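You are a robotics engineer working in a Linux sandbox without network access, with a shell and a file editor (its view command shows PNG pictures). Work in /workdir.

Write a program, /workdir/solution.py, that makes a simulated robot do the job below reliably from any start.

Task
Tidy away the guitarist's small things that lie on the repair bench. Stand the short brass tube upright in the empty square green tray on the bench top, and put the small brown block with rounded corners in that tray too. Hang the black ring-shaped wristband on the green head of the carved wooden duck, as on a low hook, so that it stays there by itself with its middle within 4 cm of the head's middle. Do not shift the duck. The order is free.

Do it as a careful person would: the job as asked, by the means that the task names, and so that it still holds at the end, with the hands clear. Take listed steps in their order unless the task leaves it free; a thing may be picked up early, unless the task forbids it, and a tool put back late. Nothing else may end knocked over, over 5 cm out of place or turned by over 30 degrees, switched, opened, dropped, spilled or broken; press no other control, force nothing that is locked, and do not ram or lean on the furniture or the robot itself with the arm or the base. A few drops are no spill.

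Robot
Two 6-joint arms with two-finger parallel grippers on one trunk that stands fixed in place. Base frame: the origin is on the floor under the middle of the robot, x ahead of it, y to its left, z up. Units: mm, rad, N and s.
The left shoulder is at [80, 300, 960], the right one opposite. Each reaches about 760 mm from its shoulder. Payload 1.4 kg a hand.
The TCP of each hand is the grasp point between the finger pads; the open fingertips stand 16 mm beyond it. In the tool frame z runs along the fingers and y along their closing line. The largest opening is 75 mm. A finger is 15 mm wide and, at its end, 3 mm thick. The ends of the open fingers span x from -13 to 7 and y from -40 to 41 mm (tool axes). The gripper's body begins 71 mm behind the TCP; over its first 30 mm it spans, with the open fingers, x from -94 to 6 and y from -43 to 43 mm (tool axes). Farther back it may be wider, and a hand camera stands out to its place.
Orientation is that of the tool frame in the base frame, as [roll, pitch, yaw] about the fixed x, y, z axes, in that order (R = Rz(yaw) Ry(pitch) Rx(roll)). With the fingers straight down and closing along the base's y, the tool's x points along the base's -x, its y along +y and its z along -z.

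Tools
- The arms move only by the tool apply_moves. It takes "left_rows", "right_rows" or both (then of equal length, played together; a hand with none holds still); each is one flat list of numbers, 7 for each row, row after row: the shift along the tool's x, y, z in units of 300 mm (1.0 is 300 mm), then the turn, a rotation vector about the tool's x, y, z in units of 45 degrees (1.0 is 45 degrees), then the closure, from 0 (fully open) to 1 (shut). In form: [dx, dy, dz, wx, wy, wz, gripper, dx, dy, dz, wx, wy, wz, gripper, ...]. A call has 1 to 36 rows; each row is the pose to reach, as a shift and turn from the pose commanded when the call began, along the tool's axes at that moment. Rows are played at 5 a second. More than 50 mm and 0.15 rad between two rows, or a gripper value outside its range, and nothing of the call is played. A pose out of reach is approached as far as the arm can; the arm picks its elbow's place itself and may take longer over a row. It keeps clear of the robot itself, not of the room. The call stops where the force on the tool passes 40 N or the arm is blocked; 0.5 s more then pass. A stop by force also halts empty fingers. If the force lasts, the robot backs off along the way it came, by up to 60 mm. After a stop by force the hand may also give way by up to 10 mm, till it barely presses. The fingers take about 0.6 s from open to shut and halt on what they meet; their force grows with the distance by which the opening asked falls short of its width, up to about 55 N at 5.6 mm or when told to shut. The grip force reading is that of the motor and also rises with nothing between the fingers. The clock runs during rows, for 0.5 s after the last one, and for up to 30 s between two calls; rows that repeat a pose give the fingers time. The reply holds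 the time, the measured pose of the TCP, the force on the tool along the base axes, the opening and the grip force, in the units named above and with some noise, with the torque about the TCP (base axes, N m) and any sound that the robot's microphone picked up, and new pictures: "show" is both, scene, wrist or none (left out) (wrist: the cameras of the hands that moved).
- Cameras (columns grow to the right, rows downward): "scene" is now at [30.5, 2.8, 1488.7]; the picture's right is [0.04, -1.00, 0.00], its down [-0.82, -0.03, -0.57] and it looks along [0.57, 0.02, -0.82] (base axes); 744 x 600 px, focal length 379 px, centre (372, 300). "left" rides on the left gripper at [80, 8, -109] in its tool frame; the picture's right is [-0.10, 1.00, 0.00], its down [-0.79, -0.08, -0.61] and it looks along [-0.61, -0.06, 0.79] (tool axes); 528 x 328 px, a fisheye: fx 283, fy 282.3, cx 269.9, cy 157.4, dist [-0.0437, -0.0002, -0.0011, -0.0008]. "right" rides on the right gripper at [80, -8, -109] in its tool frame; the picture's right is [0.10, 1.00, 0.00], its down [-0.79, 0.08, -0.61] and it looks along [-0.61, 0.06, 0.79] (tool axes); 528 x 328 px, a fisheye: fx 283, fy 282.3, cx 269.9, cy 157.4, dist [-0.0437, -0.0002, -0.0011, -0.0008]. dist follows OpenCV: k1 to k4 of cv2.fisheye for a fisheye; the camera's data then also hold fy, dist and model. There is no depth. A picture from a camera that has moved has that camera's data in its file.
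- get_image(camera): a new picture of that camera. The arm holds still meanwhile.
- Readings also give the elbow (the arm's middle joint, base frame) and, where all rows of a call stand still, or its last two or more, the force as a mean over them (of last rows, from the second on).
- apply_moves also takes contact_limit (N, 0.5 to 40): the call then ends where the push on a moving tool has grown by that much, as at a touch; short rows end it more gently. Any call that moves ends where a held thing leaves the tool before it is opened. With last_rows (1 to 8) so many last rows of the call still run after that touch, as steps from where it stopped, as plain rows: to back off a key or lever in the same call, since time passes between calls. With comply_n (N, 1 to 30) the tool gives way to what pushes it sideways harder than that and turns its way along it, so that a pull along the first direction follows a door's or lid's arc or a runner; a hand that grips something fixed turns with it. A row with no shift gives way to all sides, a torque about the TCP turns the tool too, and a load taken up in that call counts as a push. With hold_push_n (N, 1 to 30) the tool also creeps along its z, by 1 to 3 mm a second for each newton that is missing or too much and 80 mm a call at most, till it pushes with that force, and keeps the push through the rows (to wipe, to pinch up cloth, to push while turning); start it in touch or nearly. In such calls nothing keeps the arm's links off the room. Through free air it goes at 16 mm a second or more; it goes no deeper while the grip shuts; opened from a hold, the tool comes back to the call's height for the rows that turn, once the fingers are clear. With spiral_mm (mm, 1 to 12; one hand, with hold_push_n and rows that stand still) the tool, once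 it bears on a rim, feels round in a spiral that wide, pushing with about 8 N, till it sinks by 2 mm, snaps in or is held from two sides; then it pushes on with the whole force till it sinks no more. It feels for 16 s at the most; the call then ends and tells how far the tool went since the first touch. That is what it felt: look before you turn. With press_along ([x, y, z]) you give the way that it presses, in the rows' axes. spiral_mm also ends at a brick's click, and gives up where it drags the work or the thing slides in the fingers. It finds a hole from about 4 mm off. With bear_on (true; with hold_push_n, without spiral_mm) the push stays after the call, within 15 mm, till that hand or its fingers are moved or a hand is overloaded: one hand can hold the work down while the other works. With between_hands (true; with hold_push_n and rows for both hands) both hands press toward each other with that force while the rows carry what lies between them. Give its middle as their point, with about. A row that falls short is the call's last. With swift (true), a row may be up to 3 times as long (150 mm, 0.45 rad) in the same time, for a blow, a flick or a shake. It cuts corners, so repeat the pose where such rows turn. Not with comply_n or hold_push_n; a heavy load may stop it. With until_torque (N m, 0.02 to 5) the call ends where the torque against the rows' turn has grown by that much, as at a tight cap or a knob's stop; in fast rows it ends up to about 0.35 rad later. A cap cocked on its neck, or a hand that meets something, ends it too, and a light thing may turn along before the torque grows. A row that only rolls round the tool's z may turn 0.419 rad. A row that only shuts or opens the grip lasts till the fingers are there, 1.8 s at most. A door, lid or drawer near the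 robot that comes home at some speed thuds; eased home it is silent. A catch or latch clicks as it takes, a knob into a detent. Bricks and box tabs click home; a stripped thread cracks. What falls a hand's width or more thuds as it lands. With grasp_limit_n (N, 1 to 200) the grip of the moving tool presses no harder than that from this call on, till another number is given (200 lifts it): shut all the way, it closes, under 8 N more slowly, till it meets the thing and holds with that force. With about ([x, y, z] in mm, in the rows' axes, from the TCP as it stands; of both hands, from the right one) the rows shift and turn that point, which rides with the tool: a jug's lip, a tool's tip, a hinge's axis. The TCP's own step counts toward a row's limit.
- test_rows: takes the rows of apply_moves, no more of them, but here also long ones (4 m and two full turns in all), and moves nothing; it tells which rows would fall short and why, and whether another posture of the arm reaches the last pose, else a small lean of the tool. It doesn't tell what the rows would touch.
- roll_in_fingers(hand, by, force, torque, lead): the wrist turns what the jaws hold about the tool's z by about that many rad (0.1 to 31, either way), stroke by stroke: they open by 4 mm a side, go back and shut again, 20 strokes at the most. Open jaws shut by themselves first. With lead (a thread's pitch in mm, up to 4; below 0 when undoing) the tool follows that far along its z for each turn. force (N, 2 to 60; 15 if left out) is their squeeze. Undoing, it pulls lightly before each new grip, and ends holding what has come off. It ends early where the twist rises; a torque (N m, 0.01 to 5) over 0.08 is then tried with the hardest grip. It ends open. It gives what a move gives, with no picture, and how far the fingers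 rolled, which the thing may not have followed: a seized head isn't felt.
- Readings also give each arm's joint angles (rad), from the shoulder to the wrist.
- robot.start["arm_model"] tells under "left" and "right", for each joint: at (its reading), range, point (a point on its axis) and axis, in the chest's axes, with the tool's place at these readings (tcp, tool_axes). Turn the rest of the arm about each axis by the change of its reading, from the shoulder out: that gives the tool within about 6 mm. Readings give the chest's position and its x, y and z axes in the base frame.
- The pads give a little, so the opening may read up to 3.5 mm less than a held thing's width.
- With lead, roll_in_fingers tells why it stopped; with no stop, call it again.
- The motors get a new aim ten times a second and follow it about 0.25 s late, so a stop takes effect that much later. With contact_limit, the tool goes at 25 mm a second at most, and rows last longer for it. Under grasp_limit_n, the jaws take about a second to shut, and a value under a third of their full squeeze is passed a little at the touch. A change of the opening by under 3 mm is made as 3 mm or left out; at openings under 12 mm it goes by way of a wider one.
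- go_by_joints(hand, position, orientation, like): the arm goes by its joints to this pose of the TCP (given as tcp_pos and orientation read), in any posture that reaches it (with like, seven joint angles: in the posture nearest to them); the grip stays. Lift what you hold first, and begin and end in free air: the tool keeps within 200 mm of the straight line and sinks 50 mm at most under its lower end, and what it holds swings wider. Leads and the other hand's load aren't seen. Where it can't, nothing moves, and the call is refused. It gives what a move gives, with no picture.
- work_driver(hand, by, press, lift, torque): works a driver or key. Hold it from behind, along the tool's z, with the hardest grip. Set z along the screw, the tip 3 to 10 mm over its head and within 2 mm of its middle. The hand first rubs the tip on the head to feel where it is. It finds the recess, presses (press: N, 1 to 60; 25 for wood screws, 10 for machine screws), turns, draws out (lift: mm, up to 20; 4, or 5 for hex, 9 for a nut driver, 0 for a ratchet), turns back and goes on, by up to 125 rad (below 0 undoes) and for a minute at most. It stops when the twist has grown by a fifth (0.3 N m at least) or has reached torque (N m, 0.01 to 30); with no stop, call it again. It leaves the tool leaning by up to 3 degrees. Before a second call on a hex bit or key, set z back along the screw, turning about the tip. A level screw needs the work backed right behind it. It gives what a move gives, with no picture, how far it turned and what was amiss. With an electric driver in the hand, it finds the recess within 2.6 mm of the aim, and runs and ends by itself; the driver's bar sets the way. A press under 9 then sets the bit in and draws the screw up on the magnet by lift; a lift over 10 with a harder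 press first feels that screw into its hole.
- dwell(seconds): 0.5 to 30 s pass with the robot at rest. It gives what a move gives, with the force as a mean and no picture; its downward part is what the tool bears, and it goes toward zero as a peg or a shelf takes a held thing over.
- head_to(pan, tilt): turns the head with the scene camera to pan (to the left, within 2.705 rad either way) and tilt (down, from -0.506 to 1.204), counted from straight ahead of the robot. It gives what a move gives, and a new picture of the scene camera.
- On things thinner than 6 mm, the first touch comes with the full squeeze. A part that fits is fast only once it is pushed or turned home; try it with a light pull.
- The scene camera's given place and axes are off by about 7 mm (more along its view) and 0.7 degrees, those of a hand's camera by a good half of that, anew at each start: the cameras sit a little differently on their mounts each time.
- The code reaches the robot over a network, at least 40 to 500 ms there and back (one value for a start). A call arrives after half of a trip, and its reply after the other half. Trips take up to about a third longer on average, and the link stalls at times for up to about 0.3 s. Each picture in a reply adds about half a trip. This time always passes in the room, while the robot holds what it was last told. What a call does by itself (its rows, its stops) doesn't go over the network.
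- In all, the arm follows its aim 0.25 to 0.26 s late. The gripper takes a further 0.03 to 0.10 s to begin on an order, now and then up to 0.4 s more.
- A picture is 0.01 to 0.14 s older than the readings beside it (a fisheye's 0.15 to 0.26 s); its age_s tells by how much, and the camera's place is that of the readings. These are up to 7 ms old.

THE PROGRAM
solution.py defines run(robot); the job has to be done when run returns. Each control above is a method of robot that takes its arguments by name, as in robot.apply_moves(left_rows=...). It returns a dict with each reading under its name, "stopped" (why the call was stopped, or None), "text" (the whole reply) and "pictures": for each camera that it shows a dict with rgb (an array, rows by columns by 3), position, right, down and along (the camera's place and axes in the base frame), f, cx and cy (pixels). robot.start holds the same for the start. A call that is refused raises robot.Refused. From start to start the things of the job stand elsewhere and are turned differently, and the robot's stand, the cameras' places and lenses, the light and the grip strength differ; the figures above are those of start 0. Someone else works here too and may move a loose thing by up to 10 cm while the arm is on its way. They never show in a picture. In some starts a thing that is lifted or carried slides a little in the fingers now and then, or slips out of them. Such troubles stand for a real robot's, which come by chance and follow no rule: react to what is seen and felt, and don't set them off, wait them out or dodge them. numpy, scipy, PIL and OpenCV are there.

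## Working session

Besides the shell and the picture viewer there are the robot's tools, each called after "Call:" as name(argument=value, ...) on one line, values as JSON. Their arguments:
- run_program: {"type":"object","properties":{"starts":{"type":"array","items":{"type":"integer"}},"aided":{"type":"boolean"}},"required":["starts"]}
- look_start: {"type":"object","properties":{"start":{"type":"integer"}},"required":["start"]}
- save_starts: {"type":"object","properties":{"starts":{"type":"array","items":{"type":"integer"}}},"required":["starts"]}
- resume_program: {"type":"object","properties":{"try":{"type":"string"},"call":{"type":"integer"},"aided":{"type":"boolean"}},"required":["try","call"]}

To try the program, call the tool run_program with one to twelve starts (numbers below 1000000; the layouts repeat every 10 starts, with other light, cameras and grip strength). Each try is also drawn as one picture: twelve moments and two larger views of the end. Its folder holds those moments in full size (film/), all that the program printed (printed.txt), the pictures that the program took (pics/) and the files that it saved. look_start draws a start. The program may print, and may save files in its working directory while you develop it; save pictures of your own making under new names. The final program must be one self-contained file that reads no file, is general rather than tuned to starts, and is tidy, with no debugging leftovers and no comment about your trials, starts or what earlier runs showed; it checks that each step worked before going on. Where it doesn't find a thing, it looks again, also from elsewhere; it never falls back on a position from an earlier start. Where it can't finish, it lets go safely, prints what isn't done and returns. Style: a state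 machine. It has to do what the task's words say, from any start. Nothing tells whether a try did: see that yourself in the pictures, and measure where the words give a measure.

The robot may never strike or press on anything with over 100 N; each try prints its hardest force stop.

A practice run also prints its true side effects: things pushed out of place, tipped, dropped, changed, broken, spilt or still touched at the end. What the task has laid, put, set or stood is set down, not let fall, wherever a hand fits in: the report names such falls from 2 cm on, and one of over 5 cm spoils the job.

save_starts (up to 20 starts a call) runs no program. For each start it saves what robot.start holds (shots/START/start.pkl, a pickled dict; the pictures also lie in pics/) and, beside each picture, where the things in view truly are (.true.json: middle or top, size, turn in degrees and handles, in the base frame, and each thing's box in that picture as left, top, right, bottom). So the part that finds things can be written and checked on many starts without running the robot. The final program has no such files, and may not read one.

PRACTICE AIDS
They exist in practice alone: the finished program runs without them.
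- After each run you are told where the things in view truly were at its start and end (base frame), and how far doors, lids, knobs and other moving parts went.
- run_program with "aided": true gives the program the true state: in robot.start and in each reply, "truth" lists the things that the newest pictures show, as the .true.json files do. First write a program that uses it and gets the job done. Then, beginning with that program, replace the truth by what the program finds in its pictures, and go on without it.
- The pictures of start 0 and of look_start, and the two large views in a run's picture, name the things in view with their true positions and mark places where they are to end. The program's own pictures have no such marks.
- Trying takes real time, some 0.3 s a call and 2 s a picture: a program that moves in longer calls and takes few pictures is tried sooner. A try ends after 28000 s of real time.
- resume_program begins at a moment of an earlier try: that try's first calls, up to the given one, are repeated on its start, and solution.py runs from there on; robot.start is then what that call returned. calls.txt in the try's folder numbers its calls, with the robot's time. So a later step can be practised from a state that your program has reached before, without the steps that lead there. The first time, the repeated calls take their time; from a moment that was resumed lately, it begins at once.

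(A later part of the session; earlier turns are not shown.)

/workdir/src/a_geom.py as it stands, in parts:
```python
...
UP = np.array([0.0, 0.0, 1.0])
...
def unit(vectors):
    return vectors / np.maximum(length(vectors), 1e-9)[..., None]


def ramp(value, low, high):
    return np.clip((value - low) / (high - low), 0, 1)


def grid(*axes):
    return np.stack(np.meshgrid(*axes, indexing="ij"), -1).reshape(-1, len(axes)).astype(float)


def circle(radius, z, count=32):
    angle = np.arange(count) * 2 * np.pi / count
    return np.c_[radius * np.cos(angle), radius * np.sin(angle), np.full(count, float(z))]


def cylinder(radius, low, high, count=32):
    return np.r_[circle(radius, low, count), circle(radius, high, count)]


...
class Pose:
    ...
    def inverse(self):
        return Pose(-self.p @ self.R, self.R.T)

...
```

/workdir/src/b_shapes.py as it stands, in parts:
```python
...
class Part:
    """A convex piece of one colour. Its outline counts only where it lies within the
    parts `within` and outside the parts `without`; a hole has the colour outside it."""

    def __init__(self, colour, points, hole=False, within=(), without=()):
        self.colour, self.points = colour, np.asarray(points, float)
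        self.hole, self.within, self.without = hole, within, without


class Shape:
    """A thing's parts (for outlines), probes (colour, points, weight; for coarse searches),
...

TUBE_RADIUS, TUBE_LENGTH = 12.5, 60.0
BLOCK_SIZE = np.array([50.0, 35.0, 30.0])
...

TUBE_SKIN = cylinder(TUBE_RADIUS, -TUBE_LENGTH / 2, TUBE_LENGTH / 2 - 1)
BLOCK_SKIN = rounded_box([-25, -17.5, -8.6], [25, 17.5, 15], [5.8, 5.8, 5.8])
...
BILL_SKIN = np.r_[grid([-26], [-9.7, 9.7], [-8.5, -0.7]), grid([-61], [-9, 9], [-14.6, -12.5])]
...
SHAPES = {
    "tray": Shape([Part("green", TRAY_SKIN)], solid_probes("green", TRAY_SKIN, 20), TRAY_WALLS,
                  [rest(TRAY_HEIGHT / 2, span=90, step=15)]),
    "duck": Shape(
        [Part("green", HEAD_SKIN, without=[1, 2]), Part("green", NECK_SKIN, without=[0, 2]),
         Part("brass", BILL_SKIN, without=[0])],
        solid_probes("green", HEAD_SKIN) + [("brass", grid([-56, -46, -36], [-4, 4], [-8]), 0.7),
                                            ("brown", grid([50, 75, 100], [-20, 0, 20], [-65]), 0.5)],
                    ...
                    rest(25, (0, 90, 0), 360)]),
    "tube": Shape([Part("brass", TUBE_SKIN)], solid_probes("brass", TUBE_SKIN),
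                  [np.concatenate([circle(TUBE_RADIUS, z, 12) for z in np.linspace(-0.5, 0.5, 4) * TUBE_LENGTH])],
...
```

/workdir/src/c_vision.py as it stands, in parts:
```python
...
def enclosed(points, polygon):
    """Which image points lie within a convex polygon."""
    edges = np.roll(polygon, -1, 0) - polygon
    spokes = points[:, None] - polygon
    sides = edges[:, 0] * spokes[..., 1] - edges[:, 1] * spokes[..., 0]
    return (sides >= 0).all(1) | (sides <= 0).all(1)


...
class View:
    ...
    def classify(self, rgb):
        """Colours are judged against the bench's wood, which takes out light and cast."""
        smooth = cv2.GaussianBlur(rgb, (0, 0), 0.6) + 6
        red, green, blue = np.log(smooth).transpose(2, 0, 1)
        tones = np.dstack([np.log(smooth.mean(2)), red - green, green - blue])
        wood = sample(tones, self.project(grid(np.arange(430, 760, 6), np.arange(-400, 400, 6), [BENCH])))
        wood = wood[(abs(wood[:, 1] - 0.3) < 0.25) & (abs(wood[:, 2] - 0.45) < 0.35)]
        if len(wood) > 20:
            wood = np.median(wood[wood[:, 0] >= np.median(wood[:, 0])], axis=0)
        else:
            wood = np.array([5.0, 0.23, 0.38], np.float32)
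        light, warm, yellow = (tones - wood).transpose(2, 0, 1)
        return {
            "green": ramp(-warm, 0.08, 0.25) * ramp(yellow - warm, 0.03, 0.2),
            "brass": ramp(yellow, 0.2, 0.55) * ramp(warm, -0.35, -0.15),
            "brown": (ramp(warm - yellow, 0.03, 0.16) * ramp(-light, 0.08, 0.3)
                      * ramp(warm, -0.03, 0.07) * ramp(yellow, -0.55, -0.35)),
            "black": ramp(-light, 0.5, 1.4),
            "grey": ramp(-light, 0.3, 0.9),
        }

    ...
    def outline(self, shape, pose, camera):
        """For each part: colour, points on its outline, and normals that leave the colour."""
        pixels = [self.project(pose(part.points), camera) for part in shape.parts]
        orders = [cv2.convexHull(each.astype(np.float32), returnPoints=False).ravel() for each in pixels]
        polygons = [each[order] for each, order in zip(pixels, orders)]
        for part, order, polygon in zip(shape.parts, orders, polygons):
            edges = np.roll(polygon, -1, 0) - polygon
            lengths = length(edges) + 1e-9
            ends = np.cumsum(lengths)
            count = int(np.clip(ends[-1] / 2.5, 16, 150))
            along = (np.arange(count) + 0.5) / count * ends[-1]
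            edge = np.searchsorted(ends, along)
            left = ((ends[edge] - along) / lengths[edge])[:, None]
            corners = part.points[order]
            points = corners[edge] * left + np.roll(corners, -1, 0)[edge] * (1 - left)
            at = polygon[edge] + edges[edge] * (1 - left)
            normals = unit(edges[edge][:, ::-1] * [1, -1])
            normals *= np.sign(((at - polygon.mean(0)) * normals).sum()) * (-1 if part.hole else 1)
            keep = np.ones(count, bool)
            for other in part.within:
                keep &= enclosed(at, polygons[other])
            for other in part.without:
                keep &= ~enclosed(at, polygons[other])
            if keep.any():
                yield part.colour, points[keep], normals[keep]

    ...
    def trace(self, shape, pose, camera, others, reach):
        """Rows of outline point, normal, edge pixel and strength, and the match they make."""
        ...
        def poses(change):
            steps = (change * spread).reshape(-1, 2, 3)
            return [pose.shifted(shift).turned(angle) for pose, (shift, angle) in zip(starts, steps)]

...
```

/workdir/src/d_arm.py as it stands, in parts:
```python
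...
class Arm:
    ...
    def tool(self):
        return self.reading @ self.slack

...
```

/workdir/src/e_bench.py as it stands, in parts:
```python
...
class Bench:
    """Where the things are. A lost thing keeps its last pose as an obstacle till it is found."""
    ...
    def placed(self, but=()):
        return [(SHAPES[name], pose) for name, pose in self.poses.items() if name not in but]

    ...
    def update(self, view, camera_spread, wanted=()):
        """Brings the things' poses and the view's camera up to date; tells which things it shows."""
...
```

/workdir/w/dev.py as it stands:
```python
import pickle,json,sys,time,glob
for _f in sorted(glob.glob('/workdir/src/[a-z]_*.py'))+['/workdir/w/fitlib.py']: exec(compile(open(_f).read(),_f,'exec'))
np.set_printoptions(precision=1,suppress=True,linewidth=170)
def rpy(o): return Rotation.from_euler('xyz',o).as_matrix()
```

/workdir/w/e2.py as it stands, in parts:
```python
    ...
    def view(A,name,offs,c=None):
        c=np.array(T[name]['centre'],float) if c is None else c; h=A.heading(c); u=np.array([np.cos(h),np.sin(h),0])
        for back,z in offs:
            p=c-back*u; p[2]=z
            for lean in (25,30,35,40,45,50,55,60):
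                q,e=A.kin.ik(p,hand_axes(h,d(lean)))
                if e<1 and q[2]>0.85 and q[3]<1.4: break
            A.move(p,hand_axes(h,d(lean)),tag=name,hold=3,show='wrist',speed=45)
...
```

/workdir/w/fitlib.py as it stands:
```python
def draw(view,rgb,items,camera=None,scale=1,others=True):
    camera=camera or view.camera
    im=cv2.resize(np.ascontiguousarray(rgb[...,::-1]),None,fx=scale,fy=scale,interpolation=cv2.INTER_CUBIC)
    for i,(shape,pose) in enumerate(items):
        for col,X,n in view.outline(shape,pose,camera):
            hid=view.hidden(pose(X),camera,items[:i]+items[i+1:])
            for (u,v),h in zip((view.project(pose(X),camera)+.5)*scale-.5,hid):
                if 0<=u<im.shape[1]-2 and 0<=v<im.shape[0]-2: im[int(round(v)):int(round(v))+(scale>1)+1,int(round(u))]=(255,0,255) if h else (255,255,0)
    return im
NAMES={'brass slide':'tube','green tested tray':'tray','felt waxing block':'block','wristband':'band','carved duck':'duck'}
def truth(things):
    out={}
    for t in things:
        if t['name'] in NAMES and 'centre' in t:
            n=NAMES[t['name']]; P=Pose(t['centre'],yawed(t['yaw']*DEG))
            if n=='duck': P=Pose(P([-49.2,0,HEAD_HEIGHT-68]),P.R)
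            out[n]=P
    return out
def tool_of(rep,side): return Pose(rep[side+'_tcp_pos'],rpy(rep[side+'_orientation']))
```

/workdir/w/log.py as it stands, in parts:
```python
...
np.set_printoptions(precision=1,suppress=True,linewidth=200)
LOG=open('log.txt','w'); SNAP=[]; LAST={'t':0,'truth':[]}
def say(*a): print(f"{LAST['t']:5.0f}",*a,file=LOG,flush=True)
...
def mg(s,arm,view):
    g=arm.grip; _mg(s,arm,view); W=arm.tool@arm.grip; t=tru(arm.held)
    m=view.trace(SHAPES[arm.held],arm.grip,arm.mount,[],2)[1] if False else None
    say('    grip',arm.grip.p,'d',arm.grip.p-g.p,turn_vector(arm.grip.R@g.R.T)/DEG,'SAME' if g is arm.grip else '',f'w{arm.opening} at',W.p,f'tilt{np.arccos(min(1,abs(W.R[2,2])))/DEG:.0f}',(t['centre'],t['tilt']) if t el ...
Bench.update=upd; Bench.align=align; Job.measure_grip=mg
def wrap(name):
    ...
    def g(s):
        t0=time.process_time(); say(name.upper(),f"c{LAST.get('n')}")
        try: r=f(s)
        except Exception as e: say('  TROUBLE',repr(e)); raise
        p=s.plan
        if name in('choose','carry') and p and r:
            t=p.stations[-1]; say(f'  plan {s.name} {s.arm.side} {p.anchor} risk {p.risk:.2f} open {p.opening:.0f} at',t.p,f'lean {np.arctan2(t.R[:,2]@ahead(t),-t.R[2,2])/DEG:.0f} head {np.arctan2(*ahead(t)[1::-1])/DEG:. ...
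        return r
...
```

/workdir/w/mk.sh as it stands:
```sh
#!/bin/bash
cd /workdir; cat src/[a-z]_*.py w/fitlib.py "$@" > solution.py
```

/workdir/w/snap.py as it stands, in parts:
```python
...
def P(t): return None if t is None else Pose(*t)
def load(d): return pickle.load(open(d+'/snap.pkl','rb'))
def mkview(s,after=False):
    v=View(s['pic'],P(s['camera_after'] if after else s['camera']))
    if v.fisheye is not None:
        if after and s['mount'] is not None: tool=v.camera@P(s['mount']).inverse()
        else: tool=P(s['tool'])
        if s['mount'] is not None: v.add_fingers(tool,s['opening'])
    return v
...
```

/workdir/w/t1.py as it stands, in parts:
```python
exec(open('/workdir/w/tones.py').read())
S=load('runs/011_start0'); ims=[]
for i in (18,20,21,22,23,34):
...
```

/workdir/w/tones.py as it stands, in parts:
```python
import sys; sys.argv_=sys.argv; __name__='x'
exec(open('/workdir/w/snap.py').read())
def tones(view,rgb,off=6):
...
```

View /workdir/w/sheet.png

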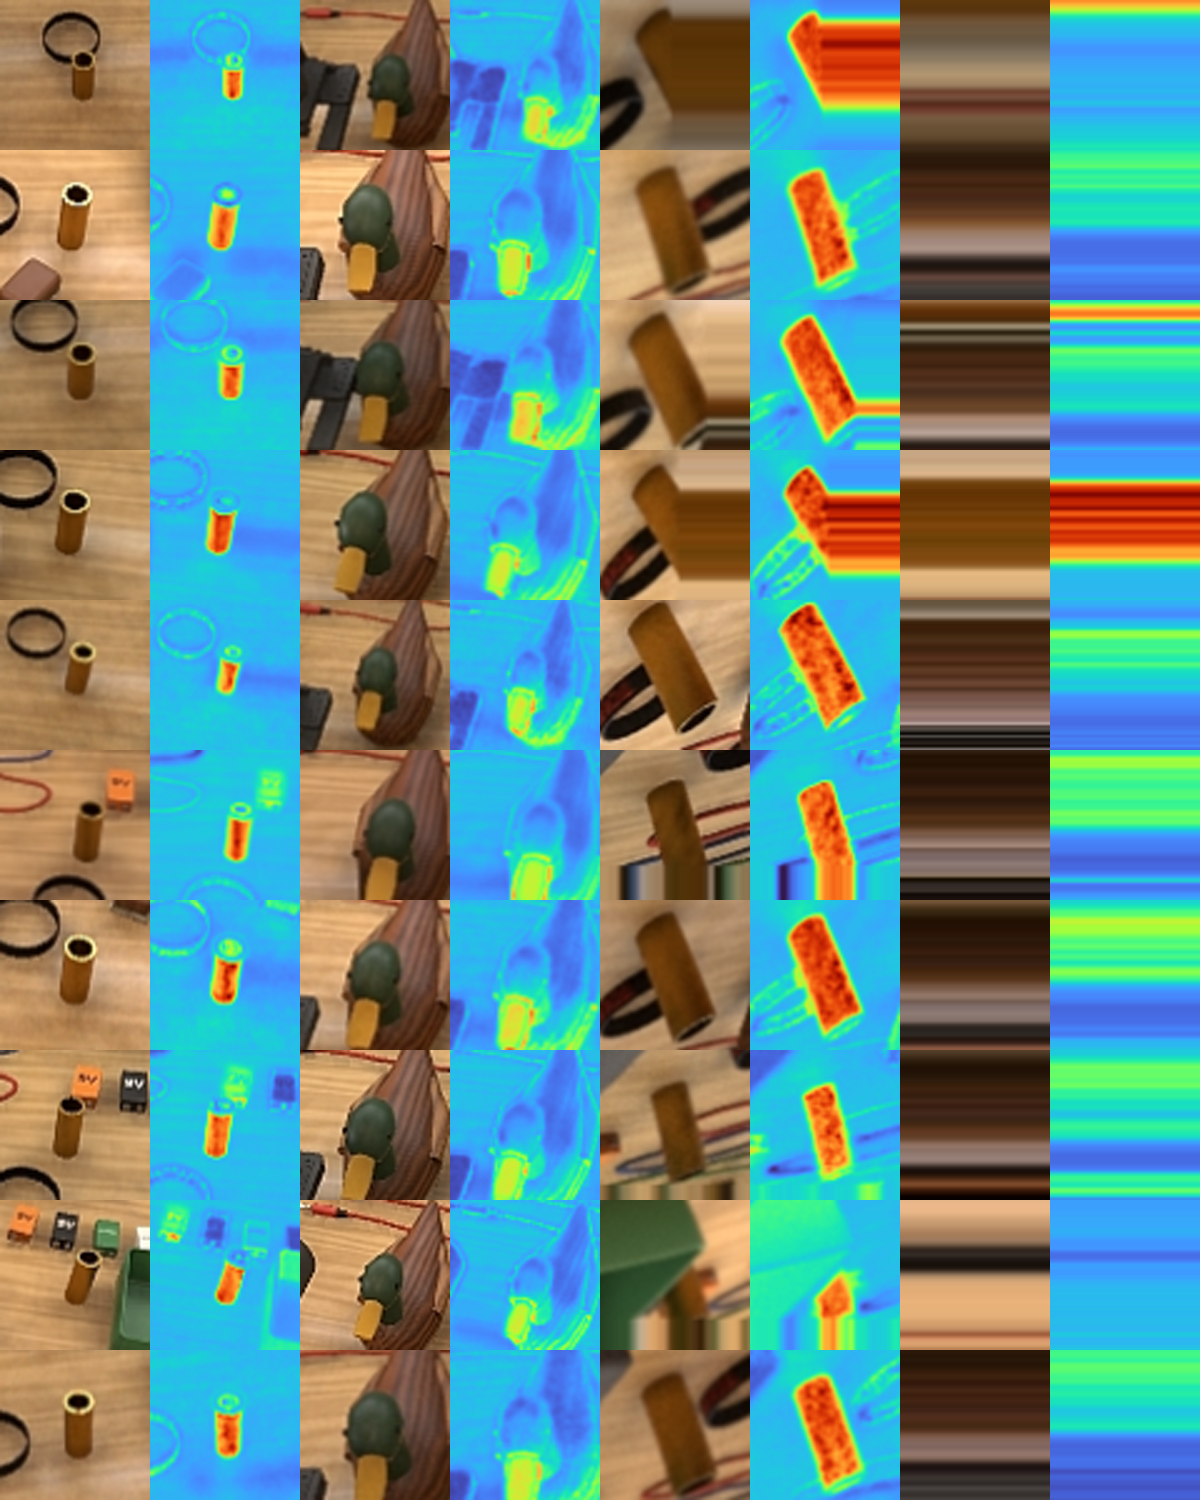

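```bash
cd /workdir && python3 - <<'EOF'
s=open('src/b_shapes.py').read()
s=s.replace('''    """A convex piece of one colour. Its outline counts only where it lies within the
    parts `within` and outside the parts `without`; a hole has the colour outside it."""

    def __init__(self, colour, points, hole=False, within=(), without=()):
        self.colour, self.points = colour, np.asarray(points, float)
        self.hole, self.within, self.without = hole, within, without
''','''    """A convex piece of one colour. Its outline counts only where it lies within the parts
    `within` and outside the parts `without`. A hole has the colour outside it. A flat piece
    shows only to a camera that it is `facing`."""

    def __init__(self, colour, points, hole=False, within=(), without=(), facing=None):
        self.colour, self.points = colour, np.asarray(points, float)
        self.hole, self.within, self.without, self.facing = hole, within, without, facing

    def shows(self, eye):
        return self.facing is None or unit(eye - self.points.mean(0)) @ self.facing > 0.25
''')
s=s.replace('TUBE_RADIUS, TUBE_LENGTH = 12.5, 60.0','TUBE_RADIUS, TUBE_BORE, TUBE_LENGTH = 12.5, 9.7, 60.0')
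s=s.replace('TUBE_SKIN = cylinder(TUBE_RADIUS, -TUBE_LENGTH / 2, TUBE_LENGTH / 2 - 1)','''TUBE_SKIN = cylinder(TUBE_RADIUS, -TUBE_LENGTH / 2, TUBE_LENGTH / 2)
TUBE_ENDS = [Part(colour, circle(radius, end * TUBE_LENGTH / 2), colour == "brass", [0], facing=end * UP)
             for colour, radius in (("brass", TUBE_RADIUS + 0.3), ("black", TUBE_BORE)) for end in (1, -1)]''')
s=s.replace('Shape([Part("brass", TUBE_SKIN)], solid','Shape([Part("brass", TUBE_SKIN, without=[1, 2])] + TUBE_ENDS, solid')
s=s.replace('Part("brass", BILL_SKIN','Part("ochre", BILL_SKIN').replace('[("brass", grid([-56','[("ochre", grid([-56')
open('src/b_shapes.py','w').write(s)
s=open('src/c_vision.py').read()
s=s.replace('''            "brass": ramp(yellow, 0.2, 0.55) * ramp(warm, -0.35, -0.15),
''','''            "ochre": ramp(yellow, 0.2, 0.55) * ramp(warm, -0.35, -0.15),
            "brass": ramp(yellow, 0.5, 0.9),
''')
s=s.replace('''        for part, order, polygon in zip(shape.parts, orders, polygons):
            edges''','''        showing = [part.shows(pose.inverse()(camera.p)) for part in shape.parts]
        for index in np.flatnonzero(showing):
            part, order, polygon = shape.parts[index], orders[index], polygons[index]
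            edges''')
s=s.replace('''                keep &= ~enclosed(at, polygons[other])''','''                keep &= ~(enclosed(at, polygons[other]) & showing[other])''')
open('src/c_vision.py','w').write(s)
EOF
cat > w/replay.py <<'EOF'
# re-runs Bench.update on logged snapshots with the current code
import sys; __name__='x'
exec(open('/workdir/w/snap.py').read())
_al=Bench.align; LM={}
def _align(s,*a):
    m=_al(s,*a); LM['m']=m; return m
Bench.align=_align
def replay(s):
    v=mkview(s); b=Bench(); b.poses={n:P(p) for n,p in s['poses'].items()}; b.lost=set(s['lost'])
    if s['held'] and v.fisheye is not None: v.screens+=[(so,P(s['mount']).inverse()@P(s['grip'])) for so in SHAPES[s['held']].solids]
    shown=b.update(v,s['spread'],s['wanted']); return v,b,shown,LM['m']
EOF
cat > w/t3.py <<'EOF'
exec(open('/workdir/w/replay.py').read())
S=load('runs/011_start0')
for i in [0,1,2,5,13,14,15,16,21,22,23,34,35,36]:
    v,b,shown,m=replay(S[i]); T=truth(S[i]['truth'])
    print(i,' '.join(f"{n}:{x.quality:.2f}/{x.visible:.1f}" for n,x in m.items() if x.visible>.15),b.lost,b.poses['tube'].p-T['tube'].p if 'tube' in T and 'tube' in b.poses else '')
EOF
python3 w/t3.py; python3 w/snap.py runs/011_start0 4 2.5 2:block:- 3:block:- 4:block:- 5:block:- 2:block:brown 3:block:brown 4:block:brown 5:block:brown 2:block 3:block 4:block 5:block
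```

```text
0 tray:0.90/1.0 duck:0.59/1.0 band:0.82/1.0 block:0.64/1.0 tube:0.72/1.0 set() [12.6 -2.1  0. ]
1 tray:0.84/1.0 duck:0.56/1.0 band:0.88/1.0 block:0.77/0.6 tube:0.68/1.0 set() [12.1 -1.4  0. ]
2 tray:0.80/0.9 band:0.84/0.9 block:0.56/1.0 tube:0.63/0.9 set() [11.3 -1.5  0. ]
5 tray:0.79/0.4 band:0.65/0.3 block:0.31/1.0 tube:0.53/0.5 set() [11.3 -1.4  0. ]
13 tray:0.83/0.5 tube:0.75/1.0 block:0.69/0.6 set() [10.1 -0.4  0. ]
14 tray:0.79/0.2 band:0.77/0.3 tube:0.68/1.0 block:0.23/0.2 set() [ 9.5 -0.6  0. ]
15 tray:0.76/0.2 band:0.60/0.5 tube:0.49/1.0 set() [ 9.3 -0.2  0. ]
16 tray:0.67/0.3 band:0.64/0.8 tube:0.54/1.0 set() [8.9 0.  0. ]
21 tray:0.86/0.6 band:0.89/1.0 block:0.23/0.3 tube:0.70/0.6 set() [ 9.9 -2.8 -1. ]
22 tray:0.90/1.0 duck:0.57/1.0 band:0.82/1.0 block:0.55/0.3 tube:0.64/0.8 set() [10.2 -4.1 -1. ]
23 tray:0.92/1.0 duck:0.57/1.0 band:0.83/1.0 block:0.55/0.3 tube:0.63/0.8 set() [ 9.2 -3.  -1. ]
34 tray:0.83/1.0 duck:0.40/0.8 band:0.77/0.7 {'tube'} [-229.1  477.8  -21.5]
35 tray:0.90/1.0 duck:0.57/0.8 block:0.56/0.3 tube:0.63/0.8 band:0.57/0.7 set() [ 9.7 -2.7 -1. ]
36 tray:0.91/1.0 duck:0.55/0.8 block:0.57/0.3 tube:0.65/0.8 band:0.55/0.7 set() [ 9.  -2.8 -1. ]
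```

View /workdir/w/sheet.png

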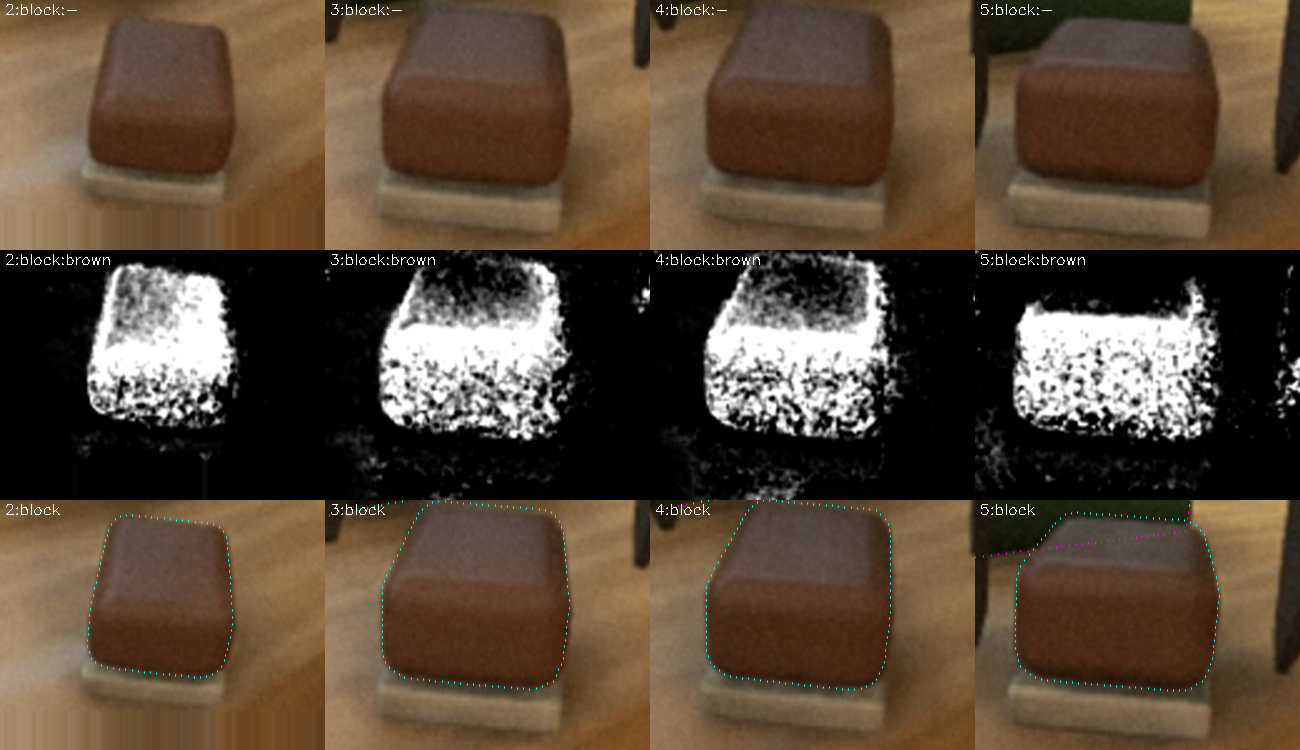

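```bash
cd /workdir && python3 - <<'EOF'
s=open('w/log.py').read()
s=s.replace("        t0=time.process_time(); say(name.upper()","        if LAST['t']>LIMIT: say('CUT'); return None\n        t0=time.process_time(); say(name.upper()")
s=s.replace("LOG=open(","LIMIT=520\nLOG=open(")
s=s.replace("g=arm.grip; _mg(s,arm,view); W=","g=arm.grip; _mg(s,arm,view); m=view.trace(SHAPES[arm.held],arm.grip,arm.mount,[(e,arm.tool.inverse()@p) for e,p in s.bench.placed()],2)[1]; W=")
s=s.replace("    m=view.trace(SHAPES[arm.held],arm.grip,arm.mount,[],2)[1] if False else None\n","")
s=s.replace("f'w{arm.opening} at'","f'q{m.quality:.2f}/{m.visible:.1f} w{arm.opening} at'")
open('w/log.py','w').write(s)
EOF
w/mk.sh w/log.py
```

```text
(no output)
```

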